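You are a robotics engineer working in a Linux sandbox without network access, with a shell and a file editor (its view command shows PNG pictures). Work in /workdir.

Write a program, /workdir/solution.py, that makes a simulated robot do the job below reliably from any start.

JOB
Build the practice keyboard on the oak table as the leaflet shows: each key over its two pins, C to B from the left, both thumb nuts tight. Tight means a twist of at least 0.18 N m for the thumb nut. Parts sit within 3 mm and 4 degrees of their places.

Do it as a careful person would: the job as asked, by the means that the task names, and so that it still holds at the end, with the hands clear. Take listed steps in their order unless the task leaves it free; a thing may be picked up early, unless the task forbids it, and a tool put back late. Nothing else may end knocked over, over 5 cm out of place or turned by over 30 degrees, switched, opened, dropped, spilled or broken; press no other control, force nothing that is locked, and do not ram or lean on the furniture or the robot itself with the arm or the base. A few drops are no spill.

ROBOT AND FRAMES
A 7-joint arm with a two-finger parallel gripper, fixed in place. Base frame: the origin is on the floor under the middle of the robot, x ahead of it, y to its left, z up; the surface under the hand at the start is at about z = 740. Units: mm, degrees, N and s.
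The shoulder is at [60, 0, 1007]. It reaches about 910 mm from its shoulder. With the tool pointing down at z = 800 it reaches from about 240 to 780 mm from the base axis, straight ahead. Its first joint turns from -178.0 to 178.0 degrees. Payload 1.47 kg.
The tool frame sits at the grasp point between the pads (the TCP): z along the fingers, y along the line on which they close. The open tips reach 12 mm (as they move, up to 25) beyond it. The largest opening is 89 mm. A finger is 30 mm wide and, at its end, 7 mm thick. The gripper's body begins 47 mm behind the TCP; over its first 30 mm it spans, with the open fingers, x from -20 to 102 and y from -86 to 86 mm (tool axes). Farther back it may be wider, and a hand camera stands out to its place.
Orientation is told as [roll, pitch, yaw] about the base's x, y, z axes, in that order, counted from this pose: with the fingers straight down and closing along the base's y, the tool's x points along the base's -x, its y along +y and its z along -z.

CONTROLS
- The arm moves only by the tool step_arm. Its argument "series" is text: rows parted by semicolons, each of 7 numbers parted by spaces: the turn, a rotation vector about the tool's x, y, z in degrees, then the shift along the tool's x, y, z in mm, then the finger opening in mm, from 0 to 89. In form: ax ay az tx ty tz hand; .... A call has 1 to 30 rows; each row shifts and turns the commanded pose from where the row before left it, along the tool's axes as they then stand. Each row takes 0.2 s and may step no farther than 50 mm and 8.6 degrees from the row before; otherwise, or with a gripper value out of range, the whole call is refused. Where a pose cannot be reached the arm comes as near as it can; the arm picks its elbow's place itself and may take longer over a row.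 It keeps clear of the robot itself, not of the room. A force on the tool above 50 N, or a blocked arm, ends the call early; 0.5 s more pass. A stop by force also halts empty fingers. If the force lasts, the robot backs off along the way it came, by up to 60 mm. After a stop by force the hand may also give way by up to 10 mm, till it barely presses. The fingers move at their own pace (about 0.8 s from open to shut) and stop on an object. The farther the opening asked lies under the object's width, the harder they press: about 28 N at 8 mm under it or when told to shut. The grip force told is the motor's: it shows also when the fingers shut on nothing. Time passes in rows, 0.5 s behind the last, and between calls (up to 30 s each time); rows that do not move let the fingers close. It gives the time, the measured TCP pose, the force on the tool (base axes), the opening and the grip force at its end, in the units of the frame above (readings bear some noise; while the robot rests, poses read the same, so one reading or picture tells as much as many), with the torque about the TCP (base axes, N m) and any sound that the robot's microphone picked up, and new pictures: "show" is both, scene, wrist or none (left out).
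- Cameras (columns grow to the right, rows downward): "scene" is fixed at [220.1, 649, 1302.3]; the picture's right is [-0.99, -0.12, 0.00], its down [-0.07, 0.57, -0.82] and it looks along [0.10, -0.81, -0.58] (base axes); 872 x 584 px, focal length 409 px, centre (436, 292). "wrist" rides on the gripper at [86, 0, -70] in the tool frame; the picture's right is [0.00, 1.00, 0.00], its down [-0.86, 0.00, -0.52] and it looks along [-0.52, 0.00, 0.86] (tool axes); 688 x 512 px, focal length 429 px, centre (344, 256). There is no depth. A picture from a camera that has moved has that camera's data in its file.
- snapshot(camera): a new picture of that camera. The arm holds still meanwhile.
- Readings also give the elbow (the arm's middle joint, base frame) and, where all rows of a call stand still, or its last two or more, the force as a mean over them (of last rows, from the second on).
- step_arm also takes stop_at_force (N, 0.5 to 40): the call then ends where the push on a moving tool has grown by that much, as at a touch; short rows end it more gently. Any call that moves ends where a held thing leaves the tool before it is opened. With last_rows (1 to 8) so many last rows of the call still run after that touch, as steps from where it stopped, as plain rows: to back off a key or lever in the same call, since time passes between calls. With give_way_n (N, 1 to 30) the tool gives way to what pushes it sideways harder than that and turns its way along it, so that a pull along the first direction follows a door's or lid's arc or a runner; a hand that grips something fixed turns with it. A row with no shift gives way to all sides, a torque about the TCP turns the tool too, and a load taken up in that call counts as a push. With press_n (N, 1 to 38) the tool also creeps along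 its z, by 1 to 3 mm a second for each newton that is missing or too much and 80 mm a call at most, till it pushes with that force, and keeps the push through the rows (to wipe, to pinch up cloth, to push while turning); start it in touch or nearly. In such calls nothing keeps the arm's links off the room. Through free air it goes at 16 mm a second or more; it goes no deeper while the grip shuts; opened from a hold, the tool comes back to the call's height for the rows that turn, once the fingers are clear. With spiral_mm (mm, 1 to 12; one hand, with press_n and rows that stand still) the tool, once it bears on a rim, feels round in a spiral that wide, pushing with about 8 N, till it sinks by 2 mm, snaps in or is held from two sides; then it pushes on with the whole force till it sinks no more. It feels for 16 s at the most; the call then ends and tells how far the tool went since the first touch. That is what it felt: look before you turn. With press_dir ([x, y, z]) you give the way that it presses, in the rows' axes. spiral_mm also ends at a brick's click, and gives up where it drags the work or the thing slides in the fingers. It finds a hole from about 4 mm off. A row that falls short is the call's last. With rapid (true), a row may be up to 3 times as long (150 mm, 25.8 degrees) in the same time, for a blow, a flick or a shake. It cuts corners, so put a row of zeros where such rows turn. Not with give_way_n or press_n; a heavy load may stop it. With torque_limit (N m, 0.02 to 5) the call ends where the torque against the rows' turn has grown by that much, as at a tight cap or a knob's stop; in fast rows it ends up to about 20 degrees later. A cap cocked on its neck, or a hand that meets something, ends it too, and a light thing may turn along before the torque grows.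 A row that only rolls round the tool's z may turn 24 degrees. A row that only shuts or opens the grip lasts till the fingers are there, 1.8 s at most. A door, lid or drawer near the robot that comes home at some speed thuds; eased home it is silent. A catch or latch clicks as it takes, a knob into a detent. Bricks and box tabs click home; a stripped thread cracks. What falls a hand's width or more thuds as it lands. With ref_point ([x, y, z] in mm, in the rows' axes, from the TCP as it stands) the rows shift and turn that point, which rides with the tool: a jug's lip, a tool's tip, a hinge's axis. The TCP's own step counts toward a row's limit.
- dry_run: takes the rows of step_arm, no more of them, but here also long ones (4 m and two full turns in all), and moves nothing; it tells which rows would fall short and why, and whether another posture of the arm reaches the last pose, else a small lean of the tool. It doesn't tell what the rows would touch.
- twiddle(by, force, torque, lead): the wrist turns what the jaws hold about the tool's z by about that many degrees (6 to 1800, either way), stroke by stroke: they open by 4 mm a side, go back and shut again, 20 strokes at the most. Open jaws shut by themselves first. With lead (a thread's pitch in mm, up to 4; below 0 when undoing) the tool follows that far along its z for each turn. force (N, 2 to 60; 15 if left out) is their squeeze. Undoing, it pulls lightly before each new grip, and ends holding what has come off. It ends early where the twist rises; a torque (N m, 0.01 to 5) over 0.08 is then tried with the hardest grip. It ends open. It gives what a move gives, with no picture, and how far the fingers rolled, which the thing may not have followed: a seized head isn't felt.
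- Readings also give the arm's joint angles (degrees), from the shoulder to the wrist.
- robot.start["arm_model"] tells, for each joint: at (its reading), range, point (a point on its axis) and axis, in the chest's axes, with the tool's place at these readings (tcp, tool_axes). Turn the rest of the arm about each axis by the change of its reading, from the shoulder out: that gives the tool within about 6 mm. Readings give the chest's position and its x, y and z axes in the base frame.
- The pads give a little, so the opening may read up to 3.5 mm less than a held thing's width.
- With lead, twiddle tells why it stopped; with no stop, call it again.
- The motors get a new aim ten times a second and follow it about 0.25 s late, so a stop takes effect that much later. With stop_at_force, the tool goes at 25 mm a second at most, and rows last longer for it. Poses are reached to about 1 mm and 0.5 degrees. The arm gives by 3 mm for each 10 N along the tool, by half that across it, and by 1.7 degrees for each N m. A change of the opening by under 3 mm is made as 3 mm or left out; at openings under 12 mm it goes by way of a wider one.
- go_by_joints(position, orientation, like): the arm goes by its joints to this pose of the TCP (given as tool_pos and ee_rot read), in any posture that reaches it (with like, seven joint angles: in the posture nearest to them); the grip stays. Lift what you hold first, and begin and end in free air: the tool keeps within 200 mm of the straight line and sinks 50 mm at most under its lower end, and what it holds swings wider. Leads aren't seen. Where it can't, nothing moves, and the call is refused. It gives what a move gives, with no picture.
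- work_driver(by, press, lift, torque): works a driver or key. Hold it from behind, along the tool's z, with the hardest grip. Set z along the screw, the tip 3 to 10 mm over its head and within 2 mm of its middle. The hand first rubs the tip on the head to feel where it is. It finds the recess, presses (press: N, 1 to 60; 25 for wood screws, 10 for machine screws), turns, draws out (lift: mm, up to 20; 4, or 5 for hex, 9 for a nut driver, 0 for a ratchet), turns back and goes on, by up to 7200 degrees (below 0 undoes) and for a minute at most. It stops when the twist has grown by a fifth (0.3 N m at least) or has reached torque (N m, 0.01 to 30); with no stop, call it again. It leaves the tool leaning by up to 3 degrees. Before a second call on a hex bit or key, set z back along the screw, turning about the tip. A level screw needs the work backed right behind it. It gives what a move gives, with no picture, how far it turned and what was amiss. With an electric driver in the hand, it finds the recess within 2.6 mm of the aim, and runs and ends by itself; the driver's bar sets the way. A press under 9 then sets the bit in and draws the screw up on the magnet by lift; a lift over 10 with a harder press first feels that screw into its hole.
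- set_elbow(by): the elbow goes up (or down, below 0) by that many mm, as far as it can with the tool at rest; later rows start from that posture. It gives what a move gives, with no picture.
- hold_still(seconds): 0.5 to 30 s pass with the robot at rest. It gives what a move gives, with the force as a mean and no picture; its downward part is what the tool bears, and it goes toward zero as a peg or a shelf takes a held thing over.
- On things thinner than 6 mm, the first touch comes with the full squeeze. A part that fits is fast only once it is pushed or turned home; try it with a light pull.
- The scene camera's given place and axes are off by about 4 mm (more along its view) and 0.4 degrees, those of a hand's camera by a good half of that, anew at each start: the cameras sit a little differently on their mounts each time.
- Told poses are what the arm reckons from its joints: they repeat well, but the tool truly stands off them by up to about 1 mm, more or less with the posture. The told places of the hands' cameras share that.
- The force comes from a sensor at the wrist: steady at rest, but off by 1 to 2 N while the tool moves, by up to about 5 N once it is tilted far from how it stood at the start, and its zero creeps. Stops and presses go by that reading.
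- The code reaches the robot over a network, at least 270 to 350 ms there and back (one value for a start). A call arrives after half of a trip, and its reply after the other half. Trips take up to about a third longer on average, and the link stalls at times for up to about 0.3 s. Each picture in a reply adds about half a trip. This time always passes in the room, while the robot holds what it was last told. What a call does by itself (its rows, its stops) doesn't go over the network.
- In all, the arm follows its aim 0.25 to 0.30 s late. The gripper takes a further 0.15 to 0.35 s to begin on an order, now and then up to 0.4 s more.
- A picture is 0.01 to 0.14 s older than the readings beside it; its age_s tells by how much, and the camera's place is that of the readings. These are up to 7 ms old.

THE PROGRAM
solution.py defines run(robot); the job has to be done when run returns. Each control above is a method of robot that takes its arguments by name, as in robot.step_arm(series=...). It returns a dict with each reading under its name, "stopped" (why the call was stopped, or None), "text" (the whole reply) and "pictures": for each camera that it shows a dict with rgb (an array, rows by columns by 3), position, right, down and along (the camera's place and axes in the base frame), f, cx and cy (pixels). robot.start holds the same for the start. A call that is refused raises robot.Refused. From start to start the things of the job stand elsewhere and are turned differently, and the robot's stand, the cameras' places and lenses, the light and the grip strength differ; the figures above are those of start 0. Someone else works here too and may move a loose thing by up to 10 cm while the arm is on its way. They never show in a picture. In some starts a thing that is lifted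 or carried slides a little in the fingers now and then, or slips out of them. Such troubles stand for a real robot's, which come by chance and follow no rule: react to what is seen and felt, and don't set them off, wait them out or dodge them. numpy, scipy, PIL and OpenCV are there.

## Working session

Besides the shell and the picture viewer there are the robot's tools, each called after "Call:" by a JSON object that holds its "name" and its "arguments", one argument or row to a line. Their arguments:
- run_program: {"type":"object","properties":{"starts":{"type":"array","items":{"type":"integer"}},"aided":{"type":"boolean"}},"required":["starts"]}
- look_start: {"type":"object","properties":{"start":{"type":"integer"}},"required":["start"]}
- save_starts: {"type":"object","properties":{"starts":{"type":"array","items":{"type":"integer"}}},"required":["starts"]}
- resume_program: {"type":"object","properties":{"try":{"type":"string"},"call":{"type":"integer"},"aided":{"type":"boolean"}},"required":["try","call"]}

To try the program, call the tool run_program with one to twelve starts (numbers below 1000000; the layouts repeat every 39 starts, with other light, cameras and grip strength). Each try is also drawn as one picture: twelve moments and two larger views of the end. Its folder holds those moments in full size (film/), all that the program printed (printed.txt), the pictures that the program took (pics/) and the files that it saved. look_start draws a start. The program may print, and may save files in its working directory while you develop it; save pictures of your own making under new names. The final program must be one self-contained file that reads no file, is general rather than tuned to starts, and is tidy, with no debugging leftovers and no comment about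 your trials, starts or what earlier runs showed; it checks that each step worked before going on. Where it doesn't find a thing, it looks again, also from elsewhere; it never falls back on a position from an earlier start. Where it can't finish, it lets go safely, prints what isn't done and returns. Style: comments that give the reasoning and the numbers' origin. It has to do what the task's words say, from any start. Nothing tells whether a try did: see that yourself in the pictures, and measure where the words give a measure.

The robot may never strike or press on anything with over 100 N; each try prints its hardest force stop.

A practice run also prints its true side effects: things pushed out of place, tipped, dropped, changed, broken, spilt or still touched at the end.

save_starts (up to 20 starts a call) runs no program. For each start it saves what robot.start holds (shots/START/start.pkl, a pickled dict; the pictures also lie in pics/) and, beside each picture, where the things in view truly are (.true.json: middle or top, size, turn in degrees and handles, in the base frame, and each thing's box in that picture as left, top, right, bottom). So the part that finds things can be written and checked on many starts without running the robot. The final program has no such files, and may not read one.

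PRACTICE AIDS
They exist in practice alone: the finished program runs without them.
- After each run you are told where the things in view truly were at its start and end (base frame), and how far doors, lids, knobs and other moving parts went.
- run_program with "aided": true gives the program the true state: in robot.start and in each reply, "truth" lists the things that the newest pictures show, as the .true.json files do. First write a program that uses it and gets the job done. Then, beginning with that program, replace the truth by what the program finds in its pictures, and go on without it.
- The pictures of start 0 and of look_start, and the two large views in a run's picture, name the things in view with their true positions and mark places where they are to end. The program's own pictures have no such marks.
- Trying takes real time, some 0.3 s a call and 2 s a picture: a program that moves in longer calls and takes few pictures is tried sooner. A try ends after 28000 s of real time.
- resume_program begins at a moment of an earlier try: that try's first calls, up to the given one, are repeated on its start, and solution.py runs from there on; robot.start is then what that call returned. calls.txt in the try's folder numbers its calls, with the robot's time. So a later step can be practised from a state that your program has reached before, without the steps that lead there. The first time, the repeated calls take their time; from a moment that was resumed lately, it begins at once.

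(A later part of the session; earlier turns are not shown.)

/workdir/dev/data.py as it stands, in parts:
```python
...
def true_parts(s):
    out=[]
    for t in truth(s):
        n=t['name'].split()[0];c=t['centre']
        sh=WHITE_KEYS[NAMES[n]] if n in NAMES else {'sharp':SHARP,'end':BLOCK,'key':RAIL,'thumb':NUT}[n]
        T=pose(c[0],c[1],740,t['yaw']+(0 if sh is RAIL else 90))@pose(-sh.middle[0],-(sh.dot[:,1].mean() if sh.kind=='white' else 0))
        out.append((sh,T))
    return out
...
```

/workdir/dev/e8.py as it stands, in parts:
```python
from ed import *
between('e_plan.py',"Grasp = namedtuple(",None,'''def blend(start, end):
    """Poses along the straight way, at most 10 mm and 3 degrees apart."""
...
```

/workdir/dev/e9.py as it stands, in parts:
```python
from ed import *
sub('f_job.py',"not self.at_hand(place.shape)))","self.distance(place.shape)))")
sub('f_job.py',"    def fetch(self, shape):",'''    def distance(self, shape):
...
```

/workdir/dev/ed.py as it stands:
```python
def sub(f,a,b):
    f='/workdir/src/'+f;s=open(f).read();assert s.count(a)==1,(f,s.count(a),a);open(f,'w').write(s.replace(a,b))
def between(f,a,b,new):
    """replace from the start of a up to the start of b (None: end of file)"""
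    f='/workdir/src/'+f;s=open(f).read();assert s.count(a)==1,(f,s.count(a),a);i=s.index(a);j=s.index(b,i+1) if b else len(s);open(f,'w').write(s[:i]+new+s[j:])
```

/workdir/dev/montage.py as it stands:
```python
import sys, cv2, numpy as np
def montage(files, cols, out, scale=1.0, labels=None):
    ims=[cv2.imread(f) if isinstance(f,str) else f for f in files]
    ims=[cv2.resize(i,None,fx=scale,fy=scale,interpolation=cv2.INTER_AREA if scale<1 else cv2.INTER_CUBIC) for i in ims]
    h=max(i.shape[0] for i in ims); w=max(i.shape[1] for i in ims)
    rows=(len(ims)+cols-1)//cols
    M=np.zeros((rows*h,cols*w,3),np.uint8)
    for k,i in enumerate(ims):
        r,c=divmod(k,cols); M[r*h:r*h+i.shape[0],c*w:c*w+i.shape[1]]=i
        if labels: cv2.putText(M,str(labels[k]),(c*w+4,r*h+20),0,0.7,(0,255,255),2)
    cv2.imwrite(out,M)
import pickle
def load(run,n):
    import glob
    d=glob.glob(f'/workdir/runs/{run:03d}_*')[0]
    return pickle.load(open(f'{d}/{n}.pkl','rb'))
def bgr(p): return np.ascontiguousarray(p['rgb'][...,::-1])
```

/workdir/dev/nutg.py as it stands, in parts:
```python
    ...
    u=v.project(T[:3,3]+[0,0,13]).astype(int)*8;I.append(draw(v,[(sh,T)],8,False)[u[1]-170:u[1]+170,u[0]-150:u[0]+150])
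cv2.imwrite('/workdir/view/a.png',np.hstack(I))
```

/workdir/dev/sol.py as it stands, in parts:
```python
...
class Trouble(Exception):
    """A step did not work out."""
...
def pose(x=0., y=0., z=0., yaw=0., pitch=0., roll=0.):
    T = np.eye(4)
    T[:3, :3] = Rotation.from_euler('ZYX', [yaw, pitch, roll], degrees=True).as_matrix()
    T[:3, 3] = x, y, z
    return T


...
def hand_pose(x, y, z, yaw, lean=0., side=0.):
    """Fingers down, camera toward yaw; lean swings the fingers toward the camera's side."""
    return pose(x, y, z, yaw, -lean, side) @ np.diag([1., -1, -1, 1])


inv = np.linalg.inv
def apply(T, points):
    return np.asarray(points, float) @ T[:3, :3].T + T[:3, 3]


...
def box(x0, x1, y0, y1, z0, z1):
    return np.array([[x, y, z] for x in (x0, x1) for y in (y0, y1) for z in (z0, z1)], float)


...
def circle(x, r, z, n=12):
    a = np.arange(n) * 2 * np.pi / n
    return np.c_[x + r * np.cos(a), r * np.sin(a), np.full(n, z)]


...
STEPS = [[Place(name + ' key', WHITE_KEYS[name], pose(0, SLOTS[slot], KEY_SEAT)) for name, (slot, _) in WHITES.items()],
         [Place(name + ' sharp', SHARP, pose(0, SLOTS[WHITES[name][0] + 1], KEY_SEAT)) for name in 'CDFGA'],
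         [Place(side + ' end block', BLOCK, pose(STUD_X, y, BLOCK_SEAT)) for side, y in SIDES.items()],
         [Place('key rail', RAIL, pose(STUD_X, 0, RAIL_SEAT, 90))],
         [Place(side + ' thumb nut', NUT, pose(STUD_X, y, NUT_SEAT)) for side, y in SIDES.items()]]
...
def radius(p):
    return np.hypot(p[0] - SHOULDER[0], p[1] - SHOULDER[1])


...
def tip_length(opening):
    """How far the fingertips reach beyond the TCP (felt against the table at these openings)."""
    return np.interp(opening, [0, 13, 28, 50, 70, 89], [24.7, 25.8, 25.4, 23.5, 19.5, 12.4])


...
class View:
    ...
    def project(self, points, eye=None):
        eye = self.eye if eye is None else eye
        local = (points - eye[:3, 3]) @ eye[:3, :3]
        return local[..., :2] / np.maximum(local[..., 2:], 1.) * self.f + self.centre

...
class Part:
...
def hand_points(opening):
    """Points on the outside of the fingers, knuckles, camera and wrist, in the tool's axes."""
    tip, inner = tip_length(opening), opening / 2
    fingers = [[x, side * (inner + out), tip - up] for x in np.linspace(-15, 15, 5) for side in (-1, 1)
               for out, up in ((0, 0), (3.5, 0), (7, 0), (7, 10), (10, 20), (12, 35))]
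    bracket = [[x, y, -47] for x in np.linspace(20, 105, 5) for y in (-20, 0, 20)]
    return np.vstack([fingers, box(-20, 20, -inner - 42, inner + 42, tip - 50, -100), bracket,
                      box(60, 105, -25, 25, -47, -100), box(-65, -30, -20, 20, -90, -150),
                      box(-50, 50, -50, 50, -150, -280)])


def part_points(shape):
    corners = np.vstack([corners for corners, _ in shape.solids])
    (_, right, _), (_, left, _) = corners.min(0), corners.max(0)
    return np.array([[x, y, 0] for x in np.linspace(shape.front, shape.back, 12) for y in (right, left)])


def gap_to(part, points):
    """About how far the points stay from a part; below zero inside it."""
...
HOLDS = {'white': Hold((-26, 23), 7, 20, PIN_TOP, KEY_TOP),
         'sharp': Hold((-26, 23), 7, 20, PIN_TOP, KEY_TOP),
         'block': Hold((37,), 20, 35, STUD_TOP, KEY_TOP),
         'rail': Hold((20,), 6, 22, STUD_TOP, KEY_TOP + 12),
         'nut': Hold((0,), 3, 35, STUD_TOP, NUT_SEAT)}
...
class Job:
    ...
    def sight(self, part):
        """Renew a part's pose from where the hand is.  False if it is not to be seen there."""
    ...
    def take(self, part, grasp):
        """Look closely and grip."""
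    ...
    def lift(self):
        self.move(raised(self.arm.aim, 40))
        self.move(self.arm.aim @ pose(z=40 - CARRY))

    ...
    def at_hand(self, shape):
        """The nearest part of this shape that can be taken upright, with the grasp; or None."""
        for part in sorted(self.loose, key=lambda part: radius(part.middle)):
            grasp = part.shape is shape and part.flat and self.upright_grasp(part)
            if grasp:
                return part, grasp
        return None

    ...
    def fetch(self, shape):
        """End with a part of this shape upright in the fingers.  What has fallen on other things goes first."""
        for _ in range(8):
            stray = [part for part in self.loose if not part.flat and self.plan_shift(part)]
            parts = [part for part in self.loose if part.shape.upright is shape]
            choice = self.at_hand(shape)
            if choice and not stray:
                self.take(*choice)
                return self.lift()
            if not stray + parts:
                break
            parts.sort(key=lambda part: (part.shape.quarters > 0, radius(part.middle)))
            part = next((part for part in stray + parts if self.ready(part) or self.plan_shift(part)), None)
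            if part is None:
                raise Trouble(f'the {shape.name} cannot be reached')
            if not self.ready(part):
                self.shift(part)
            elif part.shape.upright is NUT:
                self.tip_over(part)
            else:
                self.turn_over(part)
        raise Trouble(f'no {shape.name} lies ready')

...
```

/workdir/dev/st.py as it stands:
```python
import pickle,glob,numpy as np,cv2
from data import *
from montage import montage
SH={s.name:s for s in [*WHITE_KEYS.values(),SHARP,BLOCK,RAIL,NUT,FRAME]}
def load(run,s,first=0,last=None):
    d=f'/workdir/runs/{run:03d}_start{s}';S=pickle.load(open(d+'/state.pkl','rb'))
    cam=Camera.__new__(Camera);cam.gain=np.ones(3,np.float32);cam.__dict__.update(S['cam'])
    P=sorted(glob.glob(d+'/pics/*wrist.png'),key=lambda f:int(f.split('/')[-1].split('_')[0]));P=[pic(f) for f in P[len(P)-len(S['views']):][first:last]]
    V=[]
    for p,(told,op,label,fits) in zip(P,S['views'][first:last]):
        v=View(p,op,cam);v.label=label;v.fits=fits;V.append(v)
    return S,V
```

```bash
cd /workdir; for s in 129 131 132 134 138; do echo == $s; grep "fit .* sight\|TROUBLE the fingers met\|TROUBLE.*not in the fingers" runs/046_start$s/trace.txt | grep -B1 -A1 TROUBLE | cut -c1-125; done; grep -A32 "TROUBLE the C key cannot" runs/046_start140/trace.txt | grep -v "snapshot\|overlook" | cut -c1-170; grep -B14 "TROUBLE the C key cannot" runs/046_start140/trace.txt | head -9| cut -c1-170
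```

```text
== 129
   fit G key sight<take<fetch (-143.05 297.93 0.53 | 90.01 0.00 -0.00) moved [0.27 0.1  0.  ] [0.   0.   0.04] [[104, 104], [
   !! TROUBLE the fingers met something at the G key close_on<take<fetch
   fit G key sight<take<fetch (-143.02 397.74 0.53 | 90.01 0.00 -0.00) moved [0.23 0.1  0.  ] [ 0.    0.   -0.04] [[104, 104]
== 131
   fit sharp sight<take<fetch (-13.40 -233.16 1.18 | -89.03 -0.00 -0.00) moved [ 0.29 -0.64 -0.  ] [ 0.   -0.   -0.02] [[56, 
   !! TROUBLE the fingers met something at the sharp close_on<take<fetch
   fit sharp sight<take<fetch (-13.26 -233.12 1.18 | -88.93 -0.00 -0.00) moved [ 0.14 -0.46 -0.  ] [ 0.   -0.   -0.04] [[103,
   !! TROUBLE the fingers met something at the sharp close_on<take<fetch
   fit sharp sight<take<fetch (-13.48 -233.14 1.18 | -88.96 -0.00 -0.00) moved [ 0.2  -0.37 -0.  ] [ 0.   -0.   -0.06] [[56, 
== 132
   fit F key sight<take<fetch (12.83 297.95 0.70 | 90.01 -0.00 -0.00) moved [ 0.09 -0.11  0.  ] [-0.    0.   -0.02] [[100, 10
   !! TROUBLE the fingers met something at the F key close_on<take<fetch
   fit F key sight<take<fetch (3.84 369.86 0.70 | 90.14 -0.00 -0.00) moved [ 0.2  -0.26  0.  ] [ 0.   -0.   -0.07] [[100, 100
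== 134
   fit F key sight<take<fetch (11.04 317.43 0.51 | 87.15 -0.00 -0.00) moved [0.57 0.21 0.  ] [-0.  0.  0.] [[104, 104], [56, 
   !! TROUBLE the F key is not in the fingers close_on<take<fetch
   fit F key sight<take<fetch (-31.17 352.80 0.51 | 90.92 -0.00 -0.00) moved [ 0.52 -0.03  0.  ] [-0.    0.   -0.04] [[104, 1
== 138
   fit A key sight<take<fetch (93.67 285.94 1.09 | 89.18 0.00 -0.00) moved [0.57 0.36 0.  ] [ 0.   -0.    0.18] [[102, 102], 
   !! TROUBLE the A key is not in the fingers close_on<take<fetch
   fit A key sight<take<fetch (150.08 344.95 1.09 | 88.64 0.00 -0.00) moved [ 0.78  0.41 -0.  ] [ 0.   -0.    0.04] [[102, 10
   !! TROUBLE the C key cannot be made out in the fingers measure<come_over<set_in
#41 t79  rise<let_go<recover (-25.81 74.87 129.41 | -11.85 -0.10 -0.20) F 0.2 0.3 -0.6 M -0.03 0.03 0.01 w 12.1 27.8 q 49 13 0 117 0 49 16
#42 t82 go_by_joints travel<carry_to<lay_aside (-33.30 323.29 128.81 | -89.15 -0.10 -0.20) F 0.2 0.0 -1.0 M -0.01 0.04 -0.01 w 12.1 27.9 q 75 25 -1 100 0 54 118
#43 t84  move<carry_to<lay_aside (-32.52 323.22 58.81 | -89.15 -0.10 -0.20) F 0.3 -0.2 -1.0 M 0.02 0.03 0.0 w 12.1 28.0 q 75 31 0 102 0 45 118
#44 t88  feel<put_down<lay_aside (-32.38 323.36 33.01 | -89.05 0.10 -0.10) F 0.5 -0.7 1.1 M 0.01 0.1 0.0 w 12.1 28.0 q 75 34 0 103 0 42 118
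#45 t90  grip<put_down<lay_aside (-32.52 323.36 32.51 | -89.15 0.10 -0.10) F 0.5 -0.2 0.0 M 0.03 0.07 0.0 w 19.5 0.1 q 75 34 0 103 0 42 118
#46 t92  move<put_down<lay_aside (-32.52 323.36 128.41 | -89.05 0.10 -0.10) F 0.5 0.0 0.0 M 0.0 0.09 0.0 w 19.5 0.2 q 75 25 0 100 0 54 118
   parts 12 A k(315,607,135)0.99 B k(216,481,141)0.96 C k(166,595,-44)0.91 sha(576,122,-46)0.91 E k(96,407,-40)0.88 sha(635,122,-40)0.86 F k(271,556,135)0.83 key(326,185,
== C key at call 55
#56 t112  grip<travel<take (-208.33 61.25 264.21 | 4.25 -22.20 0.10) F 0.3 -0.2 -0.3 M 0.05 0.04 0.03 w 49.9 0.0 q 48 -50 0 158 0 50 0
#57 t116 go_by_joints travel<take<fetch (-32.54 386.08 129.11 | -89.05 -0.20 0.00) F 0.2 0.0 -0.4 M 0.0 0.03 0.02 w 49.9 0.0 q 80 31 0 90 0 58 124
   fit C key sight<take<fetch (-32.50 360.09 0.91 | -89.08 0.00 0.00) moved [-0.18 -0.39  0.  ] [-0.    0.    0.17] [[106, 106], [56, 56], [14, 14], [20, 20]]
#59 t118  move<close_on<take (-32.61 386.01 83.51 | -89.05 -0.10 0.00) F 0.3 -0.2 0.0 M 0.02 0.05 0.01 w 20.1 0.0 q 80 35 0 92 0 52 124
#60 t119  move<close_on<take (-32.89 386.57 69.51 | -89.05 -0.10 0.10) F 0.5 0.0 0.0 M 0.0 0.07 0.01 w 20.1 0.0 q 80 36 0 93 0 50 124
#61 t122  feel<close_on<take (-32.68 386.08 33.21 | -89.05 -0.10 0.10) F 0.4 0.1 -0.1 M -0.01 0.06 0.0 w 20.1 0.1 q 80 39 0 93 0 46 124
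#62 t124  grip<close_on<take (-32.75 386.01 33.01 | -89.05 -0.10 0.10) F 0.6 0.3 0.1 M -0.02 0.11 -0.01 w 12.4 27.7 q 80 39 0 93 0 46 124
#63 t126  move<lift<fetch (-32.54 386.08 73.91 | -89.05 -0.10 0.10) F 0.9 0.2 -0.6 M -0.01 0.14 0.0 w 12.4 27.8 q 80 35 0 92 0 51 124
#64 t128  move<lift<fetch (-33.60 385.44 129.11 | -89.05 -0.10 0.00) F 0.4 0.2 -1.2 M -0.01 0.08 0.0 w 12.1 27.2 q 80 31 0 90 0 58 124
#65 t131 go_by_joints travel<install<build (-25.88 74.80 129.31 | -12.05 0.10 0.10) F 0.2 0.0 -0.4 M 0.0 0.05 0.0 w 12.1 28.2 q 47 13 1 117 0 49 16
#66 t132  move<come_over<set_in (-25.81 74.87 129.11 | -12.15 0.10 0.10) F 0.3 0.1 -0.7 M -0.02 0.06 0.0 w 12.1 28.0 q 47 13 1 117 0 49 16
   fit C key measure<come_over<set_in (-0.20 70.10 96.03 | -12.15 0.74 0.18) moved [ 0.15  0.11 -0.16] [-0.03  0.71  0.03] [[90, 90], [0, 0], [24, 24], [32, 30]]
#68 t134  move<come_over<set_in (-26.24 75.16 102.61 | -0.05 -0.80 0.20) F 0.2 -0.1 -0.8 M -0.01 0.05 0.01 w 12.1 27.8 q 46 15 3 119 -1 44 5
#32 t64  move<close_on<take (-33.09 318.55 83.81 | 91.25 0.20 0.20) F 0.5 -0.1 0.0 M 0.01 0.08 0.0 w 20.1 0.1 q 72 28 3 102 -2 48 -60
#33 t65  move<close_on<take (-32.38 318.27 69.81 | 91.15 0.20 0.20) F 0.4 0.2 0.1 M -0.03 0.06 0.0 w 20.1 0.0 q 71 30 3 103 -2 47 -60
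#34 t68  feel<close_on<take (-32.81 318.13 32.41 | 91.15 0.20 0.20) F 0.5 0.2 0.2 M -0.02 0.07 0.01 w 20.1 0.0 q 71 34 3 103 -2 42 -59
#35 t71  grip<close_on<take (-32.67 318.27 32.91 | 91.15 0.20 0.20) F 0.0 -0.2 0.6 M -0.11 -0.03 -0.03 w 12.1 27.9 q 71 34 3 103 -2 42 -59
#36 t72  move<lift<fetch (-32.60 318.05 72.81 | 91.15 0.20 0.20) F 0.3 0.1 -0.5 M -0.01 0.06 0.0 w 12.1 28.1 q 71 29 3 103 -2 47 -59
#37 t74  move<lift<fetch (-32.88 318.34 129.01 | 91.15 0.10 0.20) F -0.2 0.4 -0.7 M -0.03 -0.01 0.01 w 12.1 27.4 q 72 24 2 100 -1 54 -60
#38 t76 go_by_joints travel<install<build (-25.88 74.52 129.61 | -11.85 -0.10 -0.20) F 0.4 0.4 -0.4 M -0.05 0.05 -0.01 w 12.1 28.0 q 49 13 0 117 0 49 16
#39 t78  move<come_over<set_in (-25.81 74.87 129.41 | -11.85 -0.10 -0.20) F 0.2 0.2 -0.7 M -0.02 0.03 0.01 w 12.1 27.9 q 49 13 0 117 0 49 16
#40 snapshot look<measure<come_over view 15
```

```bash
cd /workdir; awk '/^#2[89][0-9]|^#3[0-7][0-9]/{p=1} /^#38/{p=0} p' runs/046_start131/trace.txt | grep -v "overlook\|move<close_on\|come_over\|grip<" | cut -c1-175 | head -64
```

```text
#283 t494  feel<lower<set_in (-25.44 -8.00 85.08 | -0.19 0.10 -0.00) F -0.1 0.5 -0.5 M -0.09 0.0 0.01 w 12.2 28.2 q 42 17 2 119 -1 42 1
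#284 t496  feel<lower<set_in (-25.09 -7.93 74.18 | -0.19 0.10 -0.00) F -0.3 0.6 -0.5 M -0.11 -0.02 0.01 w 12.2 28.1 q 42 19 2 119 -1 41 1
#285 t498  set_in<install<build (-24.94 -7.93 74.38 | -0.19 0.10 -0.00) F -0.3 0.7 -0.1 M -0.11 -0.04 0.01 w 18.2 0.1 q 42 19 2 119 -1 41 1
#286 t499  move<seated<set_in (-25.58 -7.86 99.58 | -0.19 -0.10 -0.00) F -0.6 0.3 -0.4 M -0.05 -0.08 0.01 w 18.2 0.0 q 42 16 3 119 -1 44 1
#287 t501  move<seated<set_in (-25.09 -7.79 134.18 | -0.19 -0.20 -0.00) F 0.2 0.7 -0.5 M -0.12 0.03 0.01 w 89.0 0.0 q 42 12 3 117 -1 49 1
#288 snapshot look<seated<set_in view 53
   fit sharp sits<seated<set_in (-0.58 -8.30 29.53 | -0.07 0.10 -0.01) moved [-0.58  0.07  0.53] [-0.01  0.1  -0.07] [[66, 65], [79, 32], [18, 15], [24, 23]]
#289 t503  rise<install<build (-25.23 -7.79 134.08 | -0.19 -0.20 -0.00) F 0.1 0.7 -0.6 M -0.12 0.02 0.01 w 89.0 0.1 q 42 12 3 117 -1 49 1
== G sharp at call 289
#291 t508 go_by_joints travel<take<fetch (-66.75 -242.06 130.18 | -93.89 0.20 -0.00) F 0.1 0.6 0.0 M -0.1 0.02 0.01 w 49.9 0.0 q 19 15 0 114 0 50 67
#292 snapshot look<sight<take view 54
   fit sharp sight<take<fetch (-68.93 -267.76 1.18 | -93.97 -0.00 -0.00) moved [ 0.13 -0.63 -0.  ] [ 0.   -0.   -0.07] [[57, 57], [70, 42], [14, 14], [20, 20]]
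#295 t514  feel<close_on<take (-66.89 -241.77 33.38 | -93.69 0.20 -0.00) F 0.4 0.7 -0.3 M -0.11 0.06 0.01 w 19.8 0.1 q 19 25 0 117 0 36 66
#297 t518  move<lift<fetch (-66.75 -241.91 74.38 | -94.19 0.20 -0.00) F -0.4 0.4 -0.5 M -0.04 -0.04 0.0 w 12.2 27.9 q 19 20 0 117 0 42 67
#298 t519  move<lift<fetch (-66.89 -241.91 129.38 | -94.19 0.20 -0.00) F 0.0 0.6 -0.9 M -0.06 0.01 0.01 w 12.2 27.8 q 19 15 0 114 0 50 67
#299 t522 go_by_joints travel<install<build (-26.54 -34.65 129.48 | -12.29 0.10 -0.10) F -0.3 0.5 -0.8 M -0.06 -0.01 0.01 w 12.2 27.5 q 42 13 0 117 0 49 9
#305 t530  feel<lower<set_in (-25.34 -35.15 84.88 | 0.01 0.10 0.20) F 0.0 0.4 -0.9 M -0.09 0.02 0.01 w 12.2 27.2 q 40 17 2 119 0 42 -2
#306 t532  feel<lower<set_in (-25.20 -35.15 74.68 | 0.01 0.00 0.20) F -0.1 0.8 -0.4 M -0.14 0.01 0.01 w 12.2 27.6 q 40 19 2 119 0 41 -2
#307 t534  set_in<install<build (-25.27 -35.65 74.38 | 0.01 0.00 0.10) F 1.5 -0.7 -0.4 M -0.1 0.02 0.01 w 17.9 0.1 q 40 19 2 119 0 41 -2
#308 t535  move<seated<set_in (-25.55 -34.51 99.28 | 0.11 0.00 0.20) F 0.0 0.3 0.0 M -0.05 0.01 0.0 w 18.2 0.1 q 40 16 2 119 0 44 -2
#309 t537  move<seated<set_in (-25.69 -34.66 134.48 | 0.01 0.00 0.10) F 0.1 0.7 -0.2 M -0.11 0.01 0.0 w 88.3 0.1 q 40 12 2 117 0 49 -2
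#310 snapshot look<seated<set_in view 56
   fit sharp sits<seated<set_in (-0.56 -35.25 29.52 | 0.29 0.08 -0.00) moved [-0.56 -0.11  0.52] [-0.    0.08  0.29] [[66, 62], [79, 54], [18, 15], [24, 24]]
#311 t539  rise<install<build (-25.76 -34.58 134.38 | 0.01 0.00 0.10) F 0.2 0.7 -0.2 M -0.11 0.03 0.0 w 88.3 0.0 q 40 12 2 117 0 49 -2
== A sharp at call 311
#313 t544 go_by_joints travel<take<fetch (-13.16 -206.86 129.58 | -89.09 -0.10 0.10) F 0.2 0.6 -0.4 M -0.09 0.03 0.0 w 49.6 0.0 q 24 21 0 105 0 52 68
#314 snapshot look<sight<take view 57
   fit sharp sight<take<fetch (-13.40 -233.16 1.18 | -89.03 -0.00 -0.00) moved [ 0.29 -0.64 -0.  ] [ 0.   -0.   -0.02] [[56, 56], [70, 57], [14, 14], [20, 20]]
#317 t550  feel<close_on<take (-13.45 -207.00 51.48 | -88.99 -0.00 0.10) F -0.3 0.4 0.6 M -0.1 -0.01 0.01 w 19.5 0.0 q 24 28 0 108 0 42 68 stopped in row 9: the force on the t
   !! TROUBLE the fingers met something at the sharp close_on<take<fetch
#319 t554  rise<let_go<recover (-13.87 -207.14 127.58 | -88.99 -0.10 0.10) F 0.0 0.2 -0.5 M -0.04 0.01 0.0 w 27.5 0.1 q 24 21 0 106 0 52 68
   parts 6 end(743,266,123)0.94 sha(584,208,-44)0.94 end(637,206,-45)0.92 key(300,219,132)0.92 thu(613,-1,-0)1.00 thu(651,39,4)1.00
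== A sharp at call 328
#330 t573 go_by_joints travel<take<fetch (-12.54 -256.07 129.68 | -88.99 0.10 -0.20) F 0.0 0.6 0.0 M -0.11 0.0 0.01 w 49.9 0.1 q 20 25 -1 100 0 55 63
#331 snapshot look<sight<take view 62
   fit sharp sight<take<fetch (-13.26 -233.12 1.18 | -88.93 -0.00 -0.00) moved [ 0.14 -0.46 -0.  ] [ 0.   -0.   -0.04] [[103, 103], [66, 52], [14, 14], [20, 20]]
#334 t579  feel<close_on<take (-11.97 -256.50 51.58 | -88.89 0.10 -0.10) F -0.2 0.5 0.6 M -0.11 0.01 0.01 w 16.6 0.0 q 20 32 0 103 0 44 63 stopped in row 9: the force on the t
   !! TROUBLE the fingers met something at the sharp close_on<take<fetch
#336 t583  rise<let_go<recover (-12.96 -255.50 127.78 | -88.89 0.00 -0.10) F 0.1 0.4 0.1 M -0.08 0.01 0.0 w 25.0 0.1 q 20 25 -1 100 0 54 63
   parts 5 end(743,266,123)0.95 end(640,209,-46)0.93 sha(584,208,-44)0.92 thu(613,-1,-0)1.00 thu(651,40,4)1.00
   parts 6 end(743,267,123)0.98 key(300,219,-48)0.89 end(640,209,-46)0.89 sha(583,207,-44)0.88 thu(613,-1,-0)1.00 thu(651,39,4)1.00
== A sharp at call 364
#366 t635 go_by_joints travel<take<fetch (-13.87 -207.56 129.88 | -88.79 0.10 -0.00) F -0.1 0.3 -0.1 M -0.05 -0.01 0.0 w 49.9 0.0 q 23 21 0 105 0 52 68
#367 snapshot look<sight<take view 76
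   fit sharp sight<take<fetch (-13.48 -233.14 1.18 | -88.96 -0.00 -0.00) moved [ 0.2  -0.37 -0.  ] [ 0.   -0.   -0.06] [[56, 56], [70, 39], [14, 14], [20, 20]]
#370 t642  feel<close_on<take (-14.08 -206.50 33.48 | -88.79 0.10 -0.00) F -0.2 0.5 -0.1 M -0.08 -0.02 0.01 w 19.8 0.0 q 24 30 0 109 0 40 68
#372 t646  move<lift<fetch (-13.94 -206.93 73.98 | -88.79 0.20 -0.00) F 0.2 0.4 -0.6 M -0.06 0.06 -0.01 w 12.5 28.2 q 24 26 0 108 0 45 68
#373 t648  move<lift<fetch (-14.30 -206.57 129.18 | -88.79 0.20 -0.10) F -0.5 0.6 -0.7 M -0.07 -0.05 0.0 w 12.2 27.8 q 24 21 0 105 0 52 68
#374 t650 go_by_joints travel<install<build (-25.60 -62.23 129.68 | -11.99 0.20 0.20) F 0.3 0.2 -0.7 M -0.06 0.07 0.0 w 12.2 28.0 q 38 13 0 116 0 49 6
```

```bash
cd /workdir/dev; export PYTHONPATH=.:$PYTHONPATH; cat > /tmp/a.py <<'E'
from st import *
S,V=load(46,131)
ims=[]
for k in (57,62,76):
    im=V[k].image.astype(np.uint8).copy(); cv2.putText(im,str(k),(5,30),0,1,(255,0,0),2); ims.append(cv2.resize(im,None,fx=.66,fy=.66))
cv2.imwrite('/workdir/view/a.png',np.hstack(ims)[...,::-1])
F=S['frame']
for p in ((636,205),(637,206),(640,209),(582,207)): print(apply(inv(F),[*p,756]).round(1))
E
python /tmp/a.py
```

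```text
[  22.4 -275.    17.2]
[  23.9 -275.    17.2]
[  28.1 -275.    17.2]
[ -14.3 -235.4   17.2]
```

View /workdir/view/a.png

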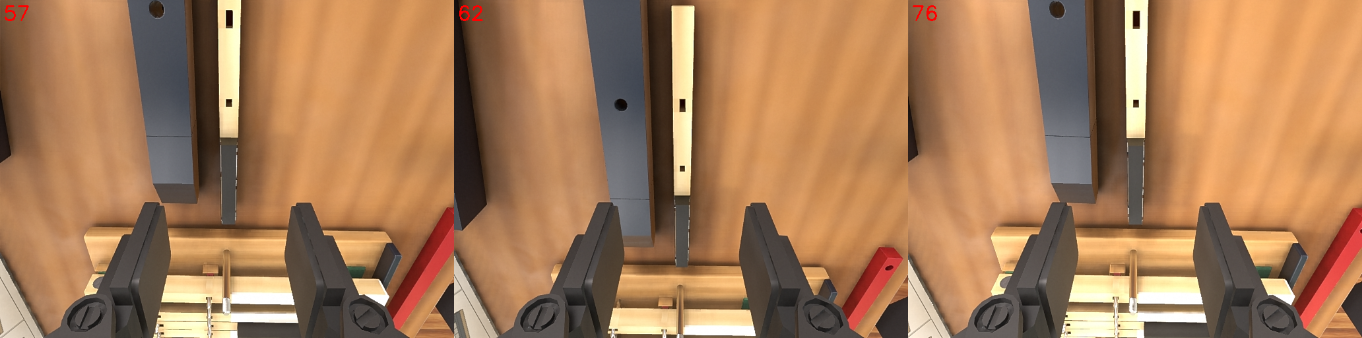

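```bash
cd /workdir/dev; export PYTHONPATH=.:$PYTHONPATH; cat > /tmp/a.py <<'E'
from st import *
S,V=load(46,131)
v=V[57];k=4
im=cv2.resize(v.image.astype(np.uint8)[280:512,90:290],None,fx=k,fy=k,interpolation=cv2.INTER_CUBIC)
im=np.clip(255*(im/255.)**.6,0,255).astype(np.uint8)
op=49.6;tip=tip_length(op)
for up in (0,5,10,15,20,25,30,35):
    for out in (0,7,10,13,16):
        uv=v.project(apply(v.tool,[15,-(op/2+out),tip-up]))
        cv2.circle(im,tuple(((uv-[90,280])*k).astype(int)),2,(255,0,0) if up%10==0 else (0,255,0),-1)
cv2.imwrite('/workdir/view/a.png',im[...,::-1])
E
python /tmp/a.py
```

```text
(no output)
```

View /workdir/view/a.png

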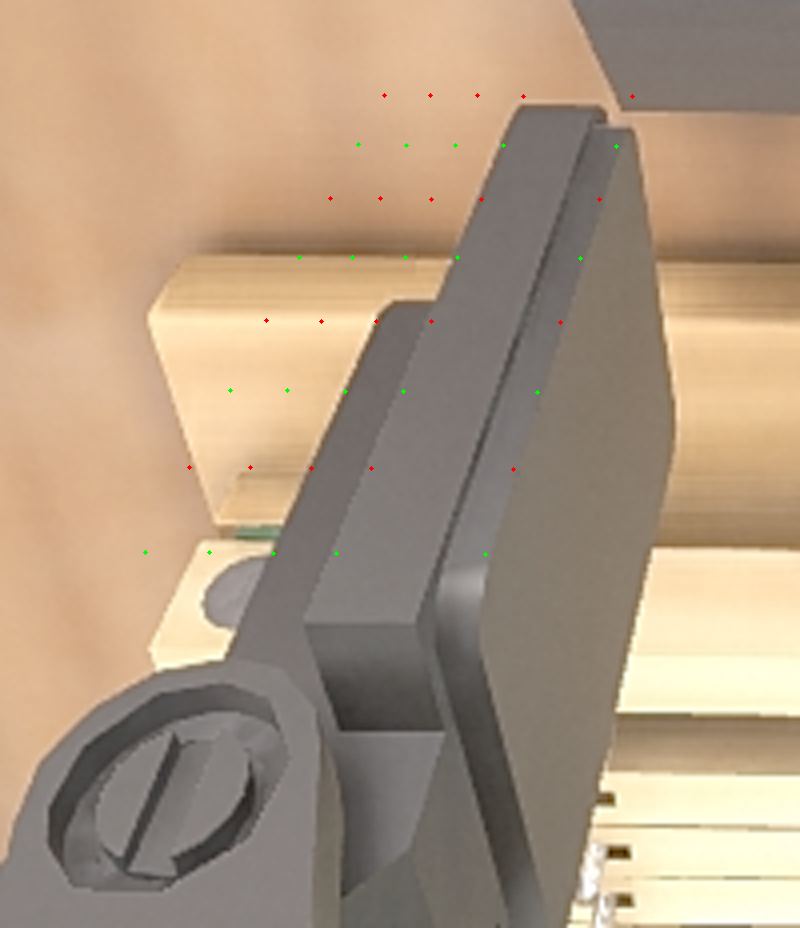

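```bash
cd /workdir/dev; export PYTHONPATH=.:$PYTHONPATH; cat > /tmp/a.py <<'E'
from st import *
S,V=load(46,131)
v=V[57];op=49.6;tip=tip_length(op)
E=inv(v.tool)@v.eye
for name,px in (('step',(383,303)),('step2',(228,660))):
  uv=np.array(px)/4+[90,280];ray=E[:3,:3]@np.r_[(uv-v.centre)/v.f,1]
  for x in (15,12,10,8,6,4):
    p=E[:3,3]+ray*(x-E[0,3])/ray[0];print(name,x,'out %.1f up %.1f'%(-p[1]-op/2,tip-p[2]))
E
python /tmp/a.py; cd /workdir; grep -h -B1 "TROUBLE the fingers met" runs/0[34]*/trace.txt | grep "^#" | cut -c1-110 | awk '{print $1,$3,$4,$5,$6,$7,$8,$9,$10}' | tail -40
```

```text
step 15 out 10.1 up 18.6
step 12 out 11.7 up 15.5
step 10 out 12.7 up 13.5
step 8 out 13.7 up 11.5
step 6 out 14.8 up 9.4
step 4 out 15.8 up 7.4
step2 15 out 9.9 up 40.6
step2 12 out 11.4 up 38.5
step2 10 out 12.5 up 37.1
step2 8 out 13.5 up 35.7
step2 6 out 14.5 up 34.3
step2 4 out 15.6 up 32.9
#326 feel<close_on<take (66.66 -323.76 56.22 | -99.09 -0.00 0.30)
#37 feel<close_on<take (-36.51 263.09 43.38 | 87.52 0.20 -0.00)
#389 feel<close_on<take (-199.92 1.61 40.52 | 86.78 0.20 0.20)
#35 feel<close_on<take (-38.50 265.18 44.05 | 94.38 -0.10 -0.00)
#85 feel<close_on<take (-198.02 326.76 41.52 | 84.54 -0.20 -0.10)
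#651 feel<close_on<take (25.62 -66.85 85.51 | 3.23 0.10 0.00)
#1162 feel<close_on<take (-9.22 -177.73 36.33 | -17.86 -60.10 -179.80)
#35 feel<close_on<take (-47.14 281.64 44.16 | 85.50 0.10 0.10)
#122 feel<close_on<take (-138.39 286.73 43.10 | 90.51 0.10 -0.10)
#557 feel<close_on<take (-15.41 -131.29 31.36 | 86.86 -0.10 0.10)
#102 feel<close_on<take (-142.41 271.64 43.63 | 89.84 0.20 -0.00)
#317 feel<close_on<take (-13.45 -207.00 51.48 | -88.99 -0.00 0.10)
#334 feel<close_on<take (-11.97 -256.50 51.58 | -88.89 0.10 -0.10)
#80 feel<close_on<take (13.08 272.38 43.80 | 90.21 -0.00 -0.00)
```

```bash
cd /workdir/dev; export PYTHONPATH=.:$PYTHONPATH; python - <<'E'
import json
t=json.load(open('/workdir/shots/1000/pics/000_scene.true.json'))
print(type(t), len(t)); 
for x in (t if isinstance(t,list) else t.get('things',t))[:40]: print({k:v for k,v in x.items() if k not in('box',)})
E
cat data.py | head -40
```

```text
<class 'dict'> 2
{'name': 'red dot key', 'centre': [486.0, 400.0, 749.0], 'size': [22.0, 250.0, 18.0], 'yaw': -174.0, 'tilt': 0, 'foot_top_z': [740.0, 758.0]}
{'name': 'orange dot key', 'centre': [660.0, 375.0, 749.0], 'size': [22.0, 250.0, 18.0], 'yaw': 5.0, 'tilt': 0, 'foot_top_z': [740.0, 758.0]}
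{'name': 'yellow dot key', 'centre': [297.0, 348.0, 749.0], 'size': [22.0, 250.0, 18.0], 'yaw': 6.0, 'tilt': 0, 'foot_top_z': [740.0, 758.0]}
{'name': 'green dot key', 'centre': [539.0, 345.0, 749.0], 'size': [22.0, 250.0, 18.0], 'yaw': 0.0, 'tilt': 0, 'foot_top_z': [740.0, 758.0]}
{'name': 'blue dot key', 'centre': [368.0, 393.0, 749.0], 'size': [22.0, 250.0, 18.0], 'yaw': 8.0, 'tilt': 0, 'foot_top_z': [740.0, 758.0]}
{'name': 'purple dot key', 'centre': [581.0, 381.0, 749.0], 'size': [22.0, 250.0, 18.0], 'yaw': -1.0, 'tilt': 0, 'foot_top_z': [740.0, 758.0]}
{'name': 'pink dot key', 'centre': [432.0, 347.0, 749.0], 'size': [22.0, 250.0, 18.0], 'yaw': 1.0, 'tilt': 0, 'foot_top_z': [740.0, 758.0]}
{'name': 'sharp key', 'centre': [314.0, -174.0, 755.0], 'size': [12.0, 198.0, 30.0], 'yaw': -180.0, 'tilt': 0, 'foot_top_z': [740.0, 770.0]}
{'name': 'sharp key', 'centre': [353.0, -165.0, 755.0], 'size': [12.0, 198.0, 30.0], 'yaw': -179.0, 'tilt': 0, 'foot_top_z': [740.0, 770.0]}
{'name': 'sharp key', 'centre': [406.0, -219.0, 755.0], 'size': [12.0, 198.0, 30.0], 'yaw': 173.0, 'tilt': 0, 'foot_top_z': [740.0, 770.0]}
{'name': 'sharp key', 'centre': [462.0, -184.0, 755.0], 'size': [12.0, 198.0, 30.0], 'yaw': 179.0, 'tilt': 0, 'foot_top_z': [740.0, 770.0]}
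{'name': 'sharp key', 'centre': [512.0, -195.0, 755.0], 'size': [12.0, 198.0, 30.0], 'yaw': 180.0, 'tilt': 0, 'foot_top_z': [740.0, 770.0]}
{'name': 'end block', 'centre': [552.0, -230.0, 756.0], 'size': [28.0, 250.0, 32.0], 'yaw': 179.0, 'tilt': 0, 'foot_top_z': [740.0, 772.0]}
{'name': 'end block', 'centre': [636.0, -202.0, 756.0], 'size': [28.0, 250.0, 32.0], 'yaw': -166.0, 'tilt': 0, 'foot_top_z': [740.0, 772.0]}
{'name': 'key rail', 'centre': [308.0, 95.0, 747.0], 'size': [222.0, 15.0, 14.0], 'yaw': -91.0, 'tilt': 0, 'foot_top_z': [740.0, 754.0]}
{'name': 'thumb nut', 'centre': [326.0, -313.0, 747.0], 'size': [26.0, 26.0, 14.0], 'yaw': 77.0, 'tilt': 0, 'foot_top_z': [740.0, 754.0]}
import glob,json,pickle,cv2,numpy as np
def pic(f):
    d=json.load(open(f[:-4]+'.json'));d={k:np.array(v) if isinstance(v,list) else v for k,v in d.items()};d['rgb']=cv2.imread(f)[...,::-1].copy();return d
def pics(run,s): return [pic(f) for f in sorted(glob.glob(f'/workdir/runs/{run:03d}_start{s}/pics/*wrist.png'))[1:]]
def truth(s):
    out=[]
    for f in glob.glob(f'/workdir/shots/{s%39}/pics/*.true.json'):
        for t in json.load(open(f))['things']:
            if not any(t['centre']==o['centre'] for o in out): out.append(t)
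    return out
S7=[1,3,6,9,12,14,17,19,24,30,33,36]
from sol import *
def cam_for(s):
    st=pickle.load(open(f'/workdir/shots/{s%39}/start.pkl','rb'))
    class R: start=st
    return Camera(st['pictures']['wrist'],Arm(R).at)
def views(run,s,opening=89):
    c=cam_for(s);return [View(p,opening,c) for p in pics(run,s)]
NAMES={'red':'C','orange':'D','yellow':'E','green':'F','blue':'G','purple':'A','pink':'B'}
def true_parts(s):
    out=[]
    for t in truth(s):
        n=t['name'].split()[0];c=t['centre']
        sh=WHITE_KEYS[NAMES[n]] if n in NAMES else {'sharp':SHARP,'end':BLOCK,'key':RAIL,'thumb':NUT}[n]
        T=pose(c[0],c[1],740,t['yaw']+(0 if sh is RAIL else 90))@pose(-sh.middle[0],-(sh.dot[:,1].mean() if sh.kind=='white' else 0))
        out.append((sh,T))
    return out
def draw(v,items,sc=1,mask=True):
    im=cv2.resize(v.image[...,::-1].astype(np.uint8),None,fx=sc,fy=sc,interpolation=cv2.INTER_CUBIC)
    if mask: cv2.drawContours(im,cv2.findContours(cv2.resize(v.clear,None,fx=sc,fy=sc,interpolation=0),1,2)[0],-1,(0,255,0),1)
    for sh,T in items:
        p=outline(sh,T,v)[0]
        for a in v.project(apply(T,p)): cv2.circle(im,tuple(np.round((a*sc-.5)*16).astype(int)),16,(255,0,255),-1,cv2.LINE_AA,4)
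    return im
```

```bash
cd /workdir/dev; export PYTHONPATH=.:$PYTHONPATH; cat > /tmp/a.py <<'E'
from data import *
import os
def tr(s):
    return [(t['name'],*t['centre'][:2],t['yaw']) for t in json.load(open(f'/workdir/shots/{s}/pics/000_scene.true.json'))['things']]
same=diff=0
for s in sorted(map(int,os.listdir('/workdir/shots'))):
    if s>38:
        a,b=tr(s),tr(s%39)
        if a==b: same+=1
        else:
            diff+=1
            if diff<4: print(s,[(x,y) for x,y in zip(a,b) if x!=y][:3])
print(same,diff)
def rib(opening):
    tip,inner=tip_length(opening),opening/2
    return np.array([[x,side*(inner+out),tip-up] for x in (-6,0,6) for side in (-1,1) for out,up in ((11,8),(15,8),(15,20))])
res=[]
for s in range(39):
    P=[Part(sh,T) for sh,T in true_parts(s)]
    for p in P:
        if p.shape.kind not in('white','sharp','block'): continue
        h=HOLDS[p.shape.kind];best=[]
        for x in h.places:
            T=p.pose@hand_pose(x,0,h.tips+tip_length(p.shape.width),0)
            pts=apply(T,rib(h.opening))
            best.append(min((gap_to(o,pts),o.shape.kind) for o in P if o is not p))
        if best[0][0]<1: print(s,p.shape.name,[(round(g,1),k) for g,k in best])
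E
python /tmp/a.py
```

```text
1010 [(('red dot key', 489.0, 186.0, -2.0), ('red dot key', 489.0, 186.0, -3.0)), (('orange dot key', 641.0, 186.0, -1.0), ('orange dot key', 641.0, 185.0, -1.0)), (('yellow dot key', 322.0, 178.0, 9.0), ('yellow dot key', 322.0, 177.0, 9.0))]
1013 [(('orange dot key', 648.0, 285.0, -5.0), ('orange dot key', 649.0, 285.0, -5.0)), (('yellow dot key', 335.0, 282.0, -2.0), ('yellow dot key', 335.0, 282.0, -3.0)), (('sharp key', 328.0, -268.0, 178.0), ('sharp key', 328.0, -269.0, 178.0))]
1014 [(('blue dot key', 350.0, 214.0, 2.0), ('blue dot key', 350.0, 213.0, 2.0)), (('purple dot key', 601.0, 241.0, 6.0), ('purple dot key', 602.0, 241.0, 6.0)), (('end block', 574.0, -339.0, -178.0), ('end block', 574.0, -339.0, -179.0))]
105 18
3 sharp [(np.float64(0.8), 'sharp'), (np.float64(0.8), 'sharp')]
3 sharp [(np.float64(0.8), 'sharp'), (np.float64(0.8), 'sharp')]
3 end block [(np.float64(0.7), 'block')]
4 sharp [(np.float64(-2.2), 'sharp'), (np.float64(-2.2), 'sharp')]
4 sharp [(np.float64(-2.2), 'sharp'), (np.float64(-2.2), 'sharp')]
5 sharp [(np.float64(0.0), 'block'), (np.float64(0.0), 'block')]
6 sharp [(np.float64(-0.3), 'sharp'), (np.float64(4.8), 'sharp')]
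9 sharp [(np.float64(-2.9), 'sharp'), (np.float64(-2.9), 'sharp')]
9 sharp [(np.float64(-3.6), 'sharp'), (np.float64(-2.9), 'sharp')]
11 sharp [(np.float64(0.9), 'sharp'), (np.float64(3.5), 'sharp')]
11 sharp [(np.float64(-2.1), 'sharp'), (np.float64(0.1), 'sharp')]
11 sharp [(np.float64(-2.7), 'sharp'), (np.float64(-2.0), 'sharp')]
11 sharp [(np.float64(-3.0), 'sharp'), (np.float64(-2.1), 'sharp')]
14 sharp [(np.float64(-1.8), 'block'), (np.float64(-2.7), 'block')]
17 C key [(np.float64(-0.0), 'white'), (np.float64(-0.9), 'white')]
17 B key [(np.float64(0.8), 'white'), (np.float64(-0.1), 'white')]
17 sharp [(np.float64(-2.8), 'sharp'), (np.float64(-2.0), 'sharp')]
17 sharp [(np.float64(-2.6), 'sharp'), (np.float64(-1.7), 'sharp')]
21 sharp [(np.float64(-2.9), 'sharp'), (np.float64(-2.9), 'sharp')]
21 sharp [(np.float64(-3.2), 'sharp'), (np.float64(-2.9), 'sharp')]
28 C key [(np.float64(0.9), 'white'), (np.float64(1.8), 'white')]
32 sharp [(np.float64(0.5), 'sharp'), (np.float64(3.1), 'sharp')]
33 sharp [(np.float64(-1.3), 'sharp'), (np.float64(-2.2), 'sharp')]
33 sharp [(np.float64(-1.1), 'sharp'), (np.float64(-2.0), 'sharp')]
36 sharp [(np.float64(-1.3), 'sharp'), (np.float64(0.4), 'sharp')]
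36 sharp [(np.float64(-2.5), 'sharp'), (np.float64(-0.8), 'sharp')]
```

```bash
cd /workdir/dev; export PYTHONPATH=.:$PYTHONPATH; cat > /tmp/e.py <<'E'
from ed import *
between('e_plan.py','''    bracket = [[x''','''

def part_points''','''    # The rib on a finger's back is 3 mm thicker than this, by which it can nudge a loose neighbour aside.
    ribs = box(-6, 6, -inner - 12, inner + 12, tip - 9, tip - 20)
    bracket = [[x, y, -47] for x in np.linspace(20, 105, 5) for y in (-20, 0, 20)]
    return np.vstack([fingers, ribs, bracket, box(-20, 20, -inner - 42, inner + 42, tip - 50, -100),
                      box(60, 105, -25, 25, -47, -100), box(-65, -30, -20, 20, -90, -150),
                      box(-50, 50, -50, 50, -150, -280)])
''')
sub('f_job.py','''                self.take(*choice)
                return self.lift()
''','''                self.take(*choice)
                if not self.sight(choice[0]):   # moved along its length, a part still comes between the fingers
                    self.held = None
                    raise Trouble(f'the {shape.name} is not held by the right place')
                return self.lift()
''')
E
python /tmp/e.py; python mk.py trace.py; grep -n "def lift" -A8 ../src/f_job.py
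cat > /tmp/a.py <<'E'
from data import *
import sol
new=sol.hand_points
def old(opening):
    p=new(opening);return np.vstack([p[:60],p[68:]])
for s in range(39):
    st=pickle.load(open(f'/workdir/shots/{s}/start.pkl','rb'))
    class R: start=st
    out=[]
    for f in (old,new):
        sol.hand_points=f
        j=Job(R);j.loose=[Part(sh,T) for sh,T in true_parts(s)];log=[]
        for step in STEPS[:3]:
            todo=[p.shape for p in step]
            while todo:
                sh=min(todo,key=j.distance);c=j.at_hand(sh);todo.remove(sh)
                if c: j.loose.remove(c[0]);log.append('%s%d/%d'%(sh.name[0],c[1].tool[0,3],c[1].opening))
                else:
                    P=sorted([p for p in j.loose if p.shape is sh],key=lambda p:radius(p.middle))
                    log.append(sh.name[0]+'-far%d'%radius(P[0].middle) if P else '?')
                    if P: j.loose.remove(P[0])
        out.append(log)
    if out[0]!=out[1]: print(s,[(a,b) for a,b in zip(*out) if a!=b])
E
python /tmp/a.py
```

```text
297:    def lift(self):
298-        self.move(raised(self.arm.aim, 40))
299-        self.move(self.arm.aim @ pose(z=40 - CARRY))
300-
301-    def put_down(self, place):
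302-        """Lower the held part the last few millimetres on to the table, and leave it."""
303-        arm = self.arm
304-        self.feel(raised(place, -2) @ inv(self.held.pose), 2, 3)
305-        arm.grip(arm.width + 8)
4 [('s23/20', 's-26/17')]
9 [('s23/20', 's-26/20'), ('s-26/20', 's-far517')]
11 [('s-26/20', 's23/20'), ('s23/20', 's-26/17'), ('s23/20', 's23/17')]
14 [('s-26/20', 's-26/17')]
17 [('C-26/20', 'C-26/17'), ('s23/20', 's-26/17')]
21 [('s23/20', 's-26/17')]
33 [('s23/20', 's-26/17')]
36 [('s-26/20', 's23/20')]
37 [('s-26/20', 's23/20')]
```

```bash
cd /workdir/dev; export PYTHONPATH=.:$PYTHONPATH; cat > /tmp/e.py <<'E'
from ed import *
sub('e_plan.py','''    # The rib on a finger's back is 3 mm thicker than this, by which it can nudge a loose neighbour aside.
    ribs = box(-6, 6, -inner - 12, inner + 12, tip - 9, tip - 20)''','''    # The rib on a finger's back is about 3 mm larger than this: by so much it may brush a neighbour.
    ribs = box(-6, 6, -inner - 12, inner + 12, tip - 11, tip - 20)''')
E
python /tmp/e.py; python mk.py trace.py; python /tmp/a.py
cat > /tmp/b.py <<'E'
from data import *
import os
rows=[]
for s in sorted(map(int,os.listdir('/workdir/shots'))):
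    st=pickle.load(open(f'/workdir/shots/{s}/start.pkl','rb'))
    p=st['pictures']['wrist'];im=p['rgb'].astype(np.float32)
    r,g,b=np.moveaxis(im+1,2,0)
    wood=(abs(g/r-.68)<.16)&(abs(b/r-.44)<.2)&(r>50)
    m=np.median(im[wood],0) if wood.sum()>1000 else np.full(3,np.nan)
    hp=im-cv2.GaussianBlur(im,(0,0),1.)
    fing=im[470:505,5:60].reshape(-1,3).mean(0)
    gr=np.hypot(*np.gradient(im[...,1]));gb=np.hypot(*np.gradient(cv2.GaussianBlur(im[...,1],(0,0),1.5)))
    k=gb>np.percentile(gb,99.5)
    rows.append([s,p['f'],*m,m[1]/m[0],m[2]/m[0],1.48*np.median(abs(hp)),gr[k].mean()/gb[k].mean(),(im.max(2)>253).mean(),im.mean()])
R=np.array(rows);np.set_printoptions(precision=2,suppress=True,linewidth=200)
for k,n in enumerate('f R G B g/r b/r grain sharp clip mean'.split(),1):
    o=[i for i in np.argsort(R[:,k]) if not np.isnan(R[i,k])]
    print(n,'lo',[(int(R[i,0]),round(R[i,k],2)) for i in o[:4]],'hi',[(int(R[i,0]),round(R[i,k],2)) for i in o[-4:]])
E
python /tmp/b.py | sed 's/np.float64//g'
```

```text
4 [('s23/20', 's-26/17')]
9 [('s23/20', 's23/17')]
11 [('s-26/20', 's23/20'), ('s23/20', 's-26/17'), ('s23/20', 's23/17')]
14 [('s-26/20', 's-26/17')]
17 [('C-26/20', 'C-26/17'), ('s23/20', 's-26/17')]
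21 [('s23/20', 's-26/17')]
33 [('s23/20', 's-26/17')]
36 [('s-26/20', 's23/20')]
37 [('s-26/20', 's23/20')]
f lo [(0, (429.3)), (1, (429.3)), (2, (429.3)), (3, (429.3))] hi [(1114, (429.3)), (1115, (429.3)), (1116, (429.3)), (1117, (429.3))]
R lo [(37, (119.0)), (1052, (121.0)), (1069, (122.0)), (1068, (125.0))] hi [(57, (207.0)), (36, (211.0)), (24, (226.0)), (1056, (231.0))]
G lo [(130, (82.0)), (37, (82.0)), (1016, (86.0)), (38, (86.0))] hi [(35, (143.0)), (1007, (144.0)), (24, (145.0)), (1056, (168.0))]
B lo [(37, (50.0)), (130, (51.0)), (1030, (51.0)), (38, (53.0))] hi [(1036, (96.0)), (1013, (96.0)), (1075, (96.0)), (1056, (109.0))]
g/r lo [(1064, (0.58)), (17, (0.59)), (1002, (0.59)), (23, (0.6))] hi [(35, (0.75)), (1039, (0.75)), (1094, (0.77)), (1013, (0.78))]
b/r lo [(24, (0.32)), (1002, (0.35)), (1060, (0.35)), (1064, (0.35))] hi [(1039, (0.53)), (1013, (0.54)), (34, (0.54)), (1094, (0.55))]
grain lo [(1081, (0.87)), (26, (0.88)), (1022, (0.89)), (1019, (0.9))] hi [(3, (2.53)), (1051, (2.55)), (1088, (2.67)), (1082, (2.74))]
sharp lo [(130, (1.47)), (1050, (1.55)), (1039, (1.56)), (16, (1.56))] hi [(1029, (2.55)), (1102, (2.62)), (1025, (2.64)), (1061, (2.67))]
clip lo [(5, (0.0)), (6, (0.0)), (4, (0.0)), (16, (0.0))] hi [(57, (0.14)), (24, (0.22)), (1007, (0.31)), (1056, (0.35))]
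mean lo [(130, (85.89)), (1061, (86.5)), (1052, (87.0)), (1112, (90.42))] hi [(1085, (136.29)), (1091, (145.6)), (1056, (152.09)), (1007, (157.68))]
```

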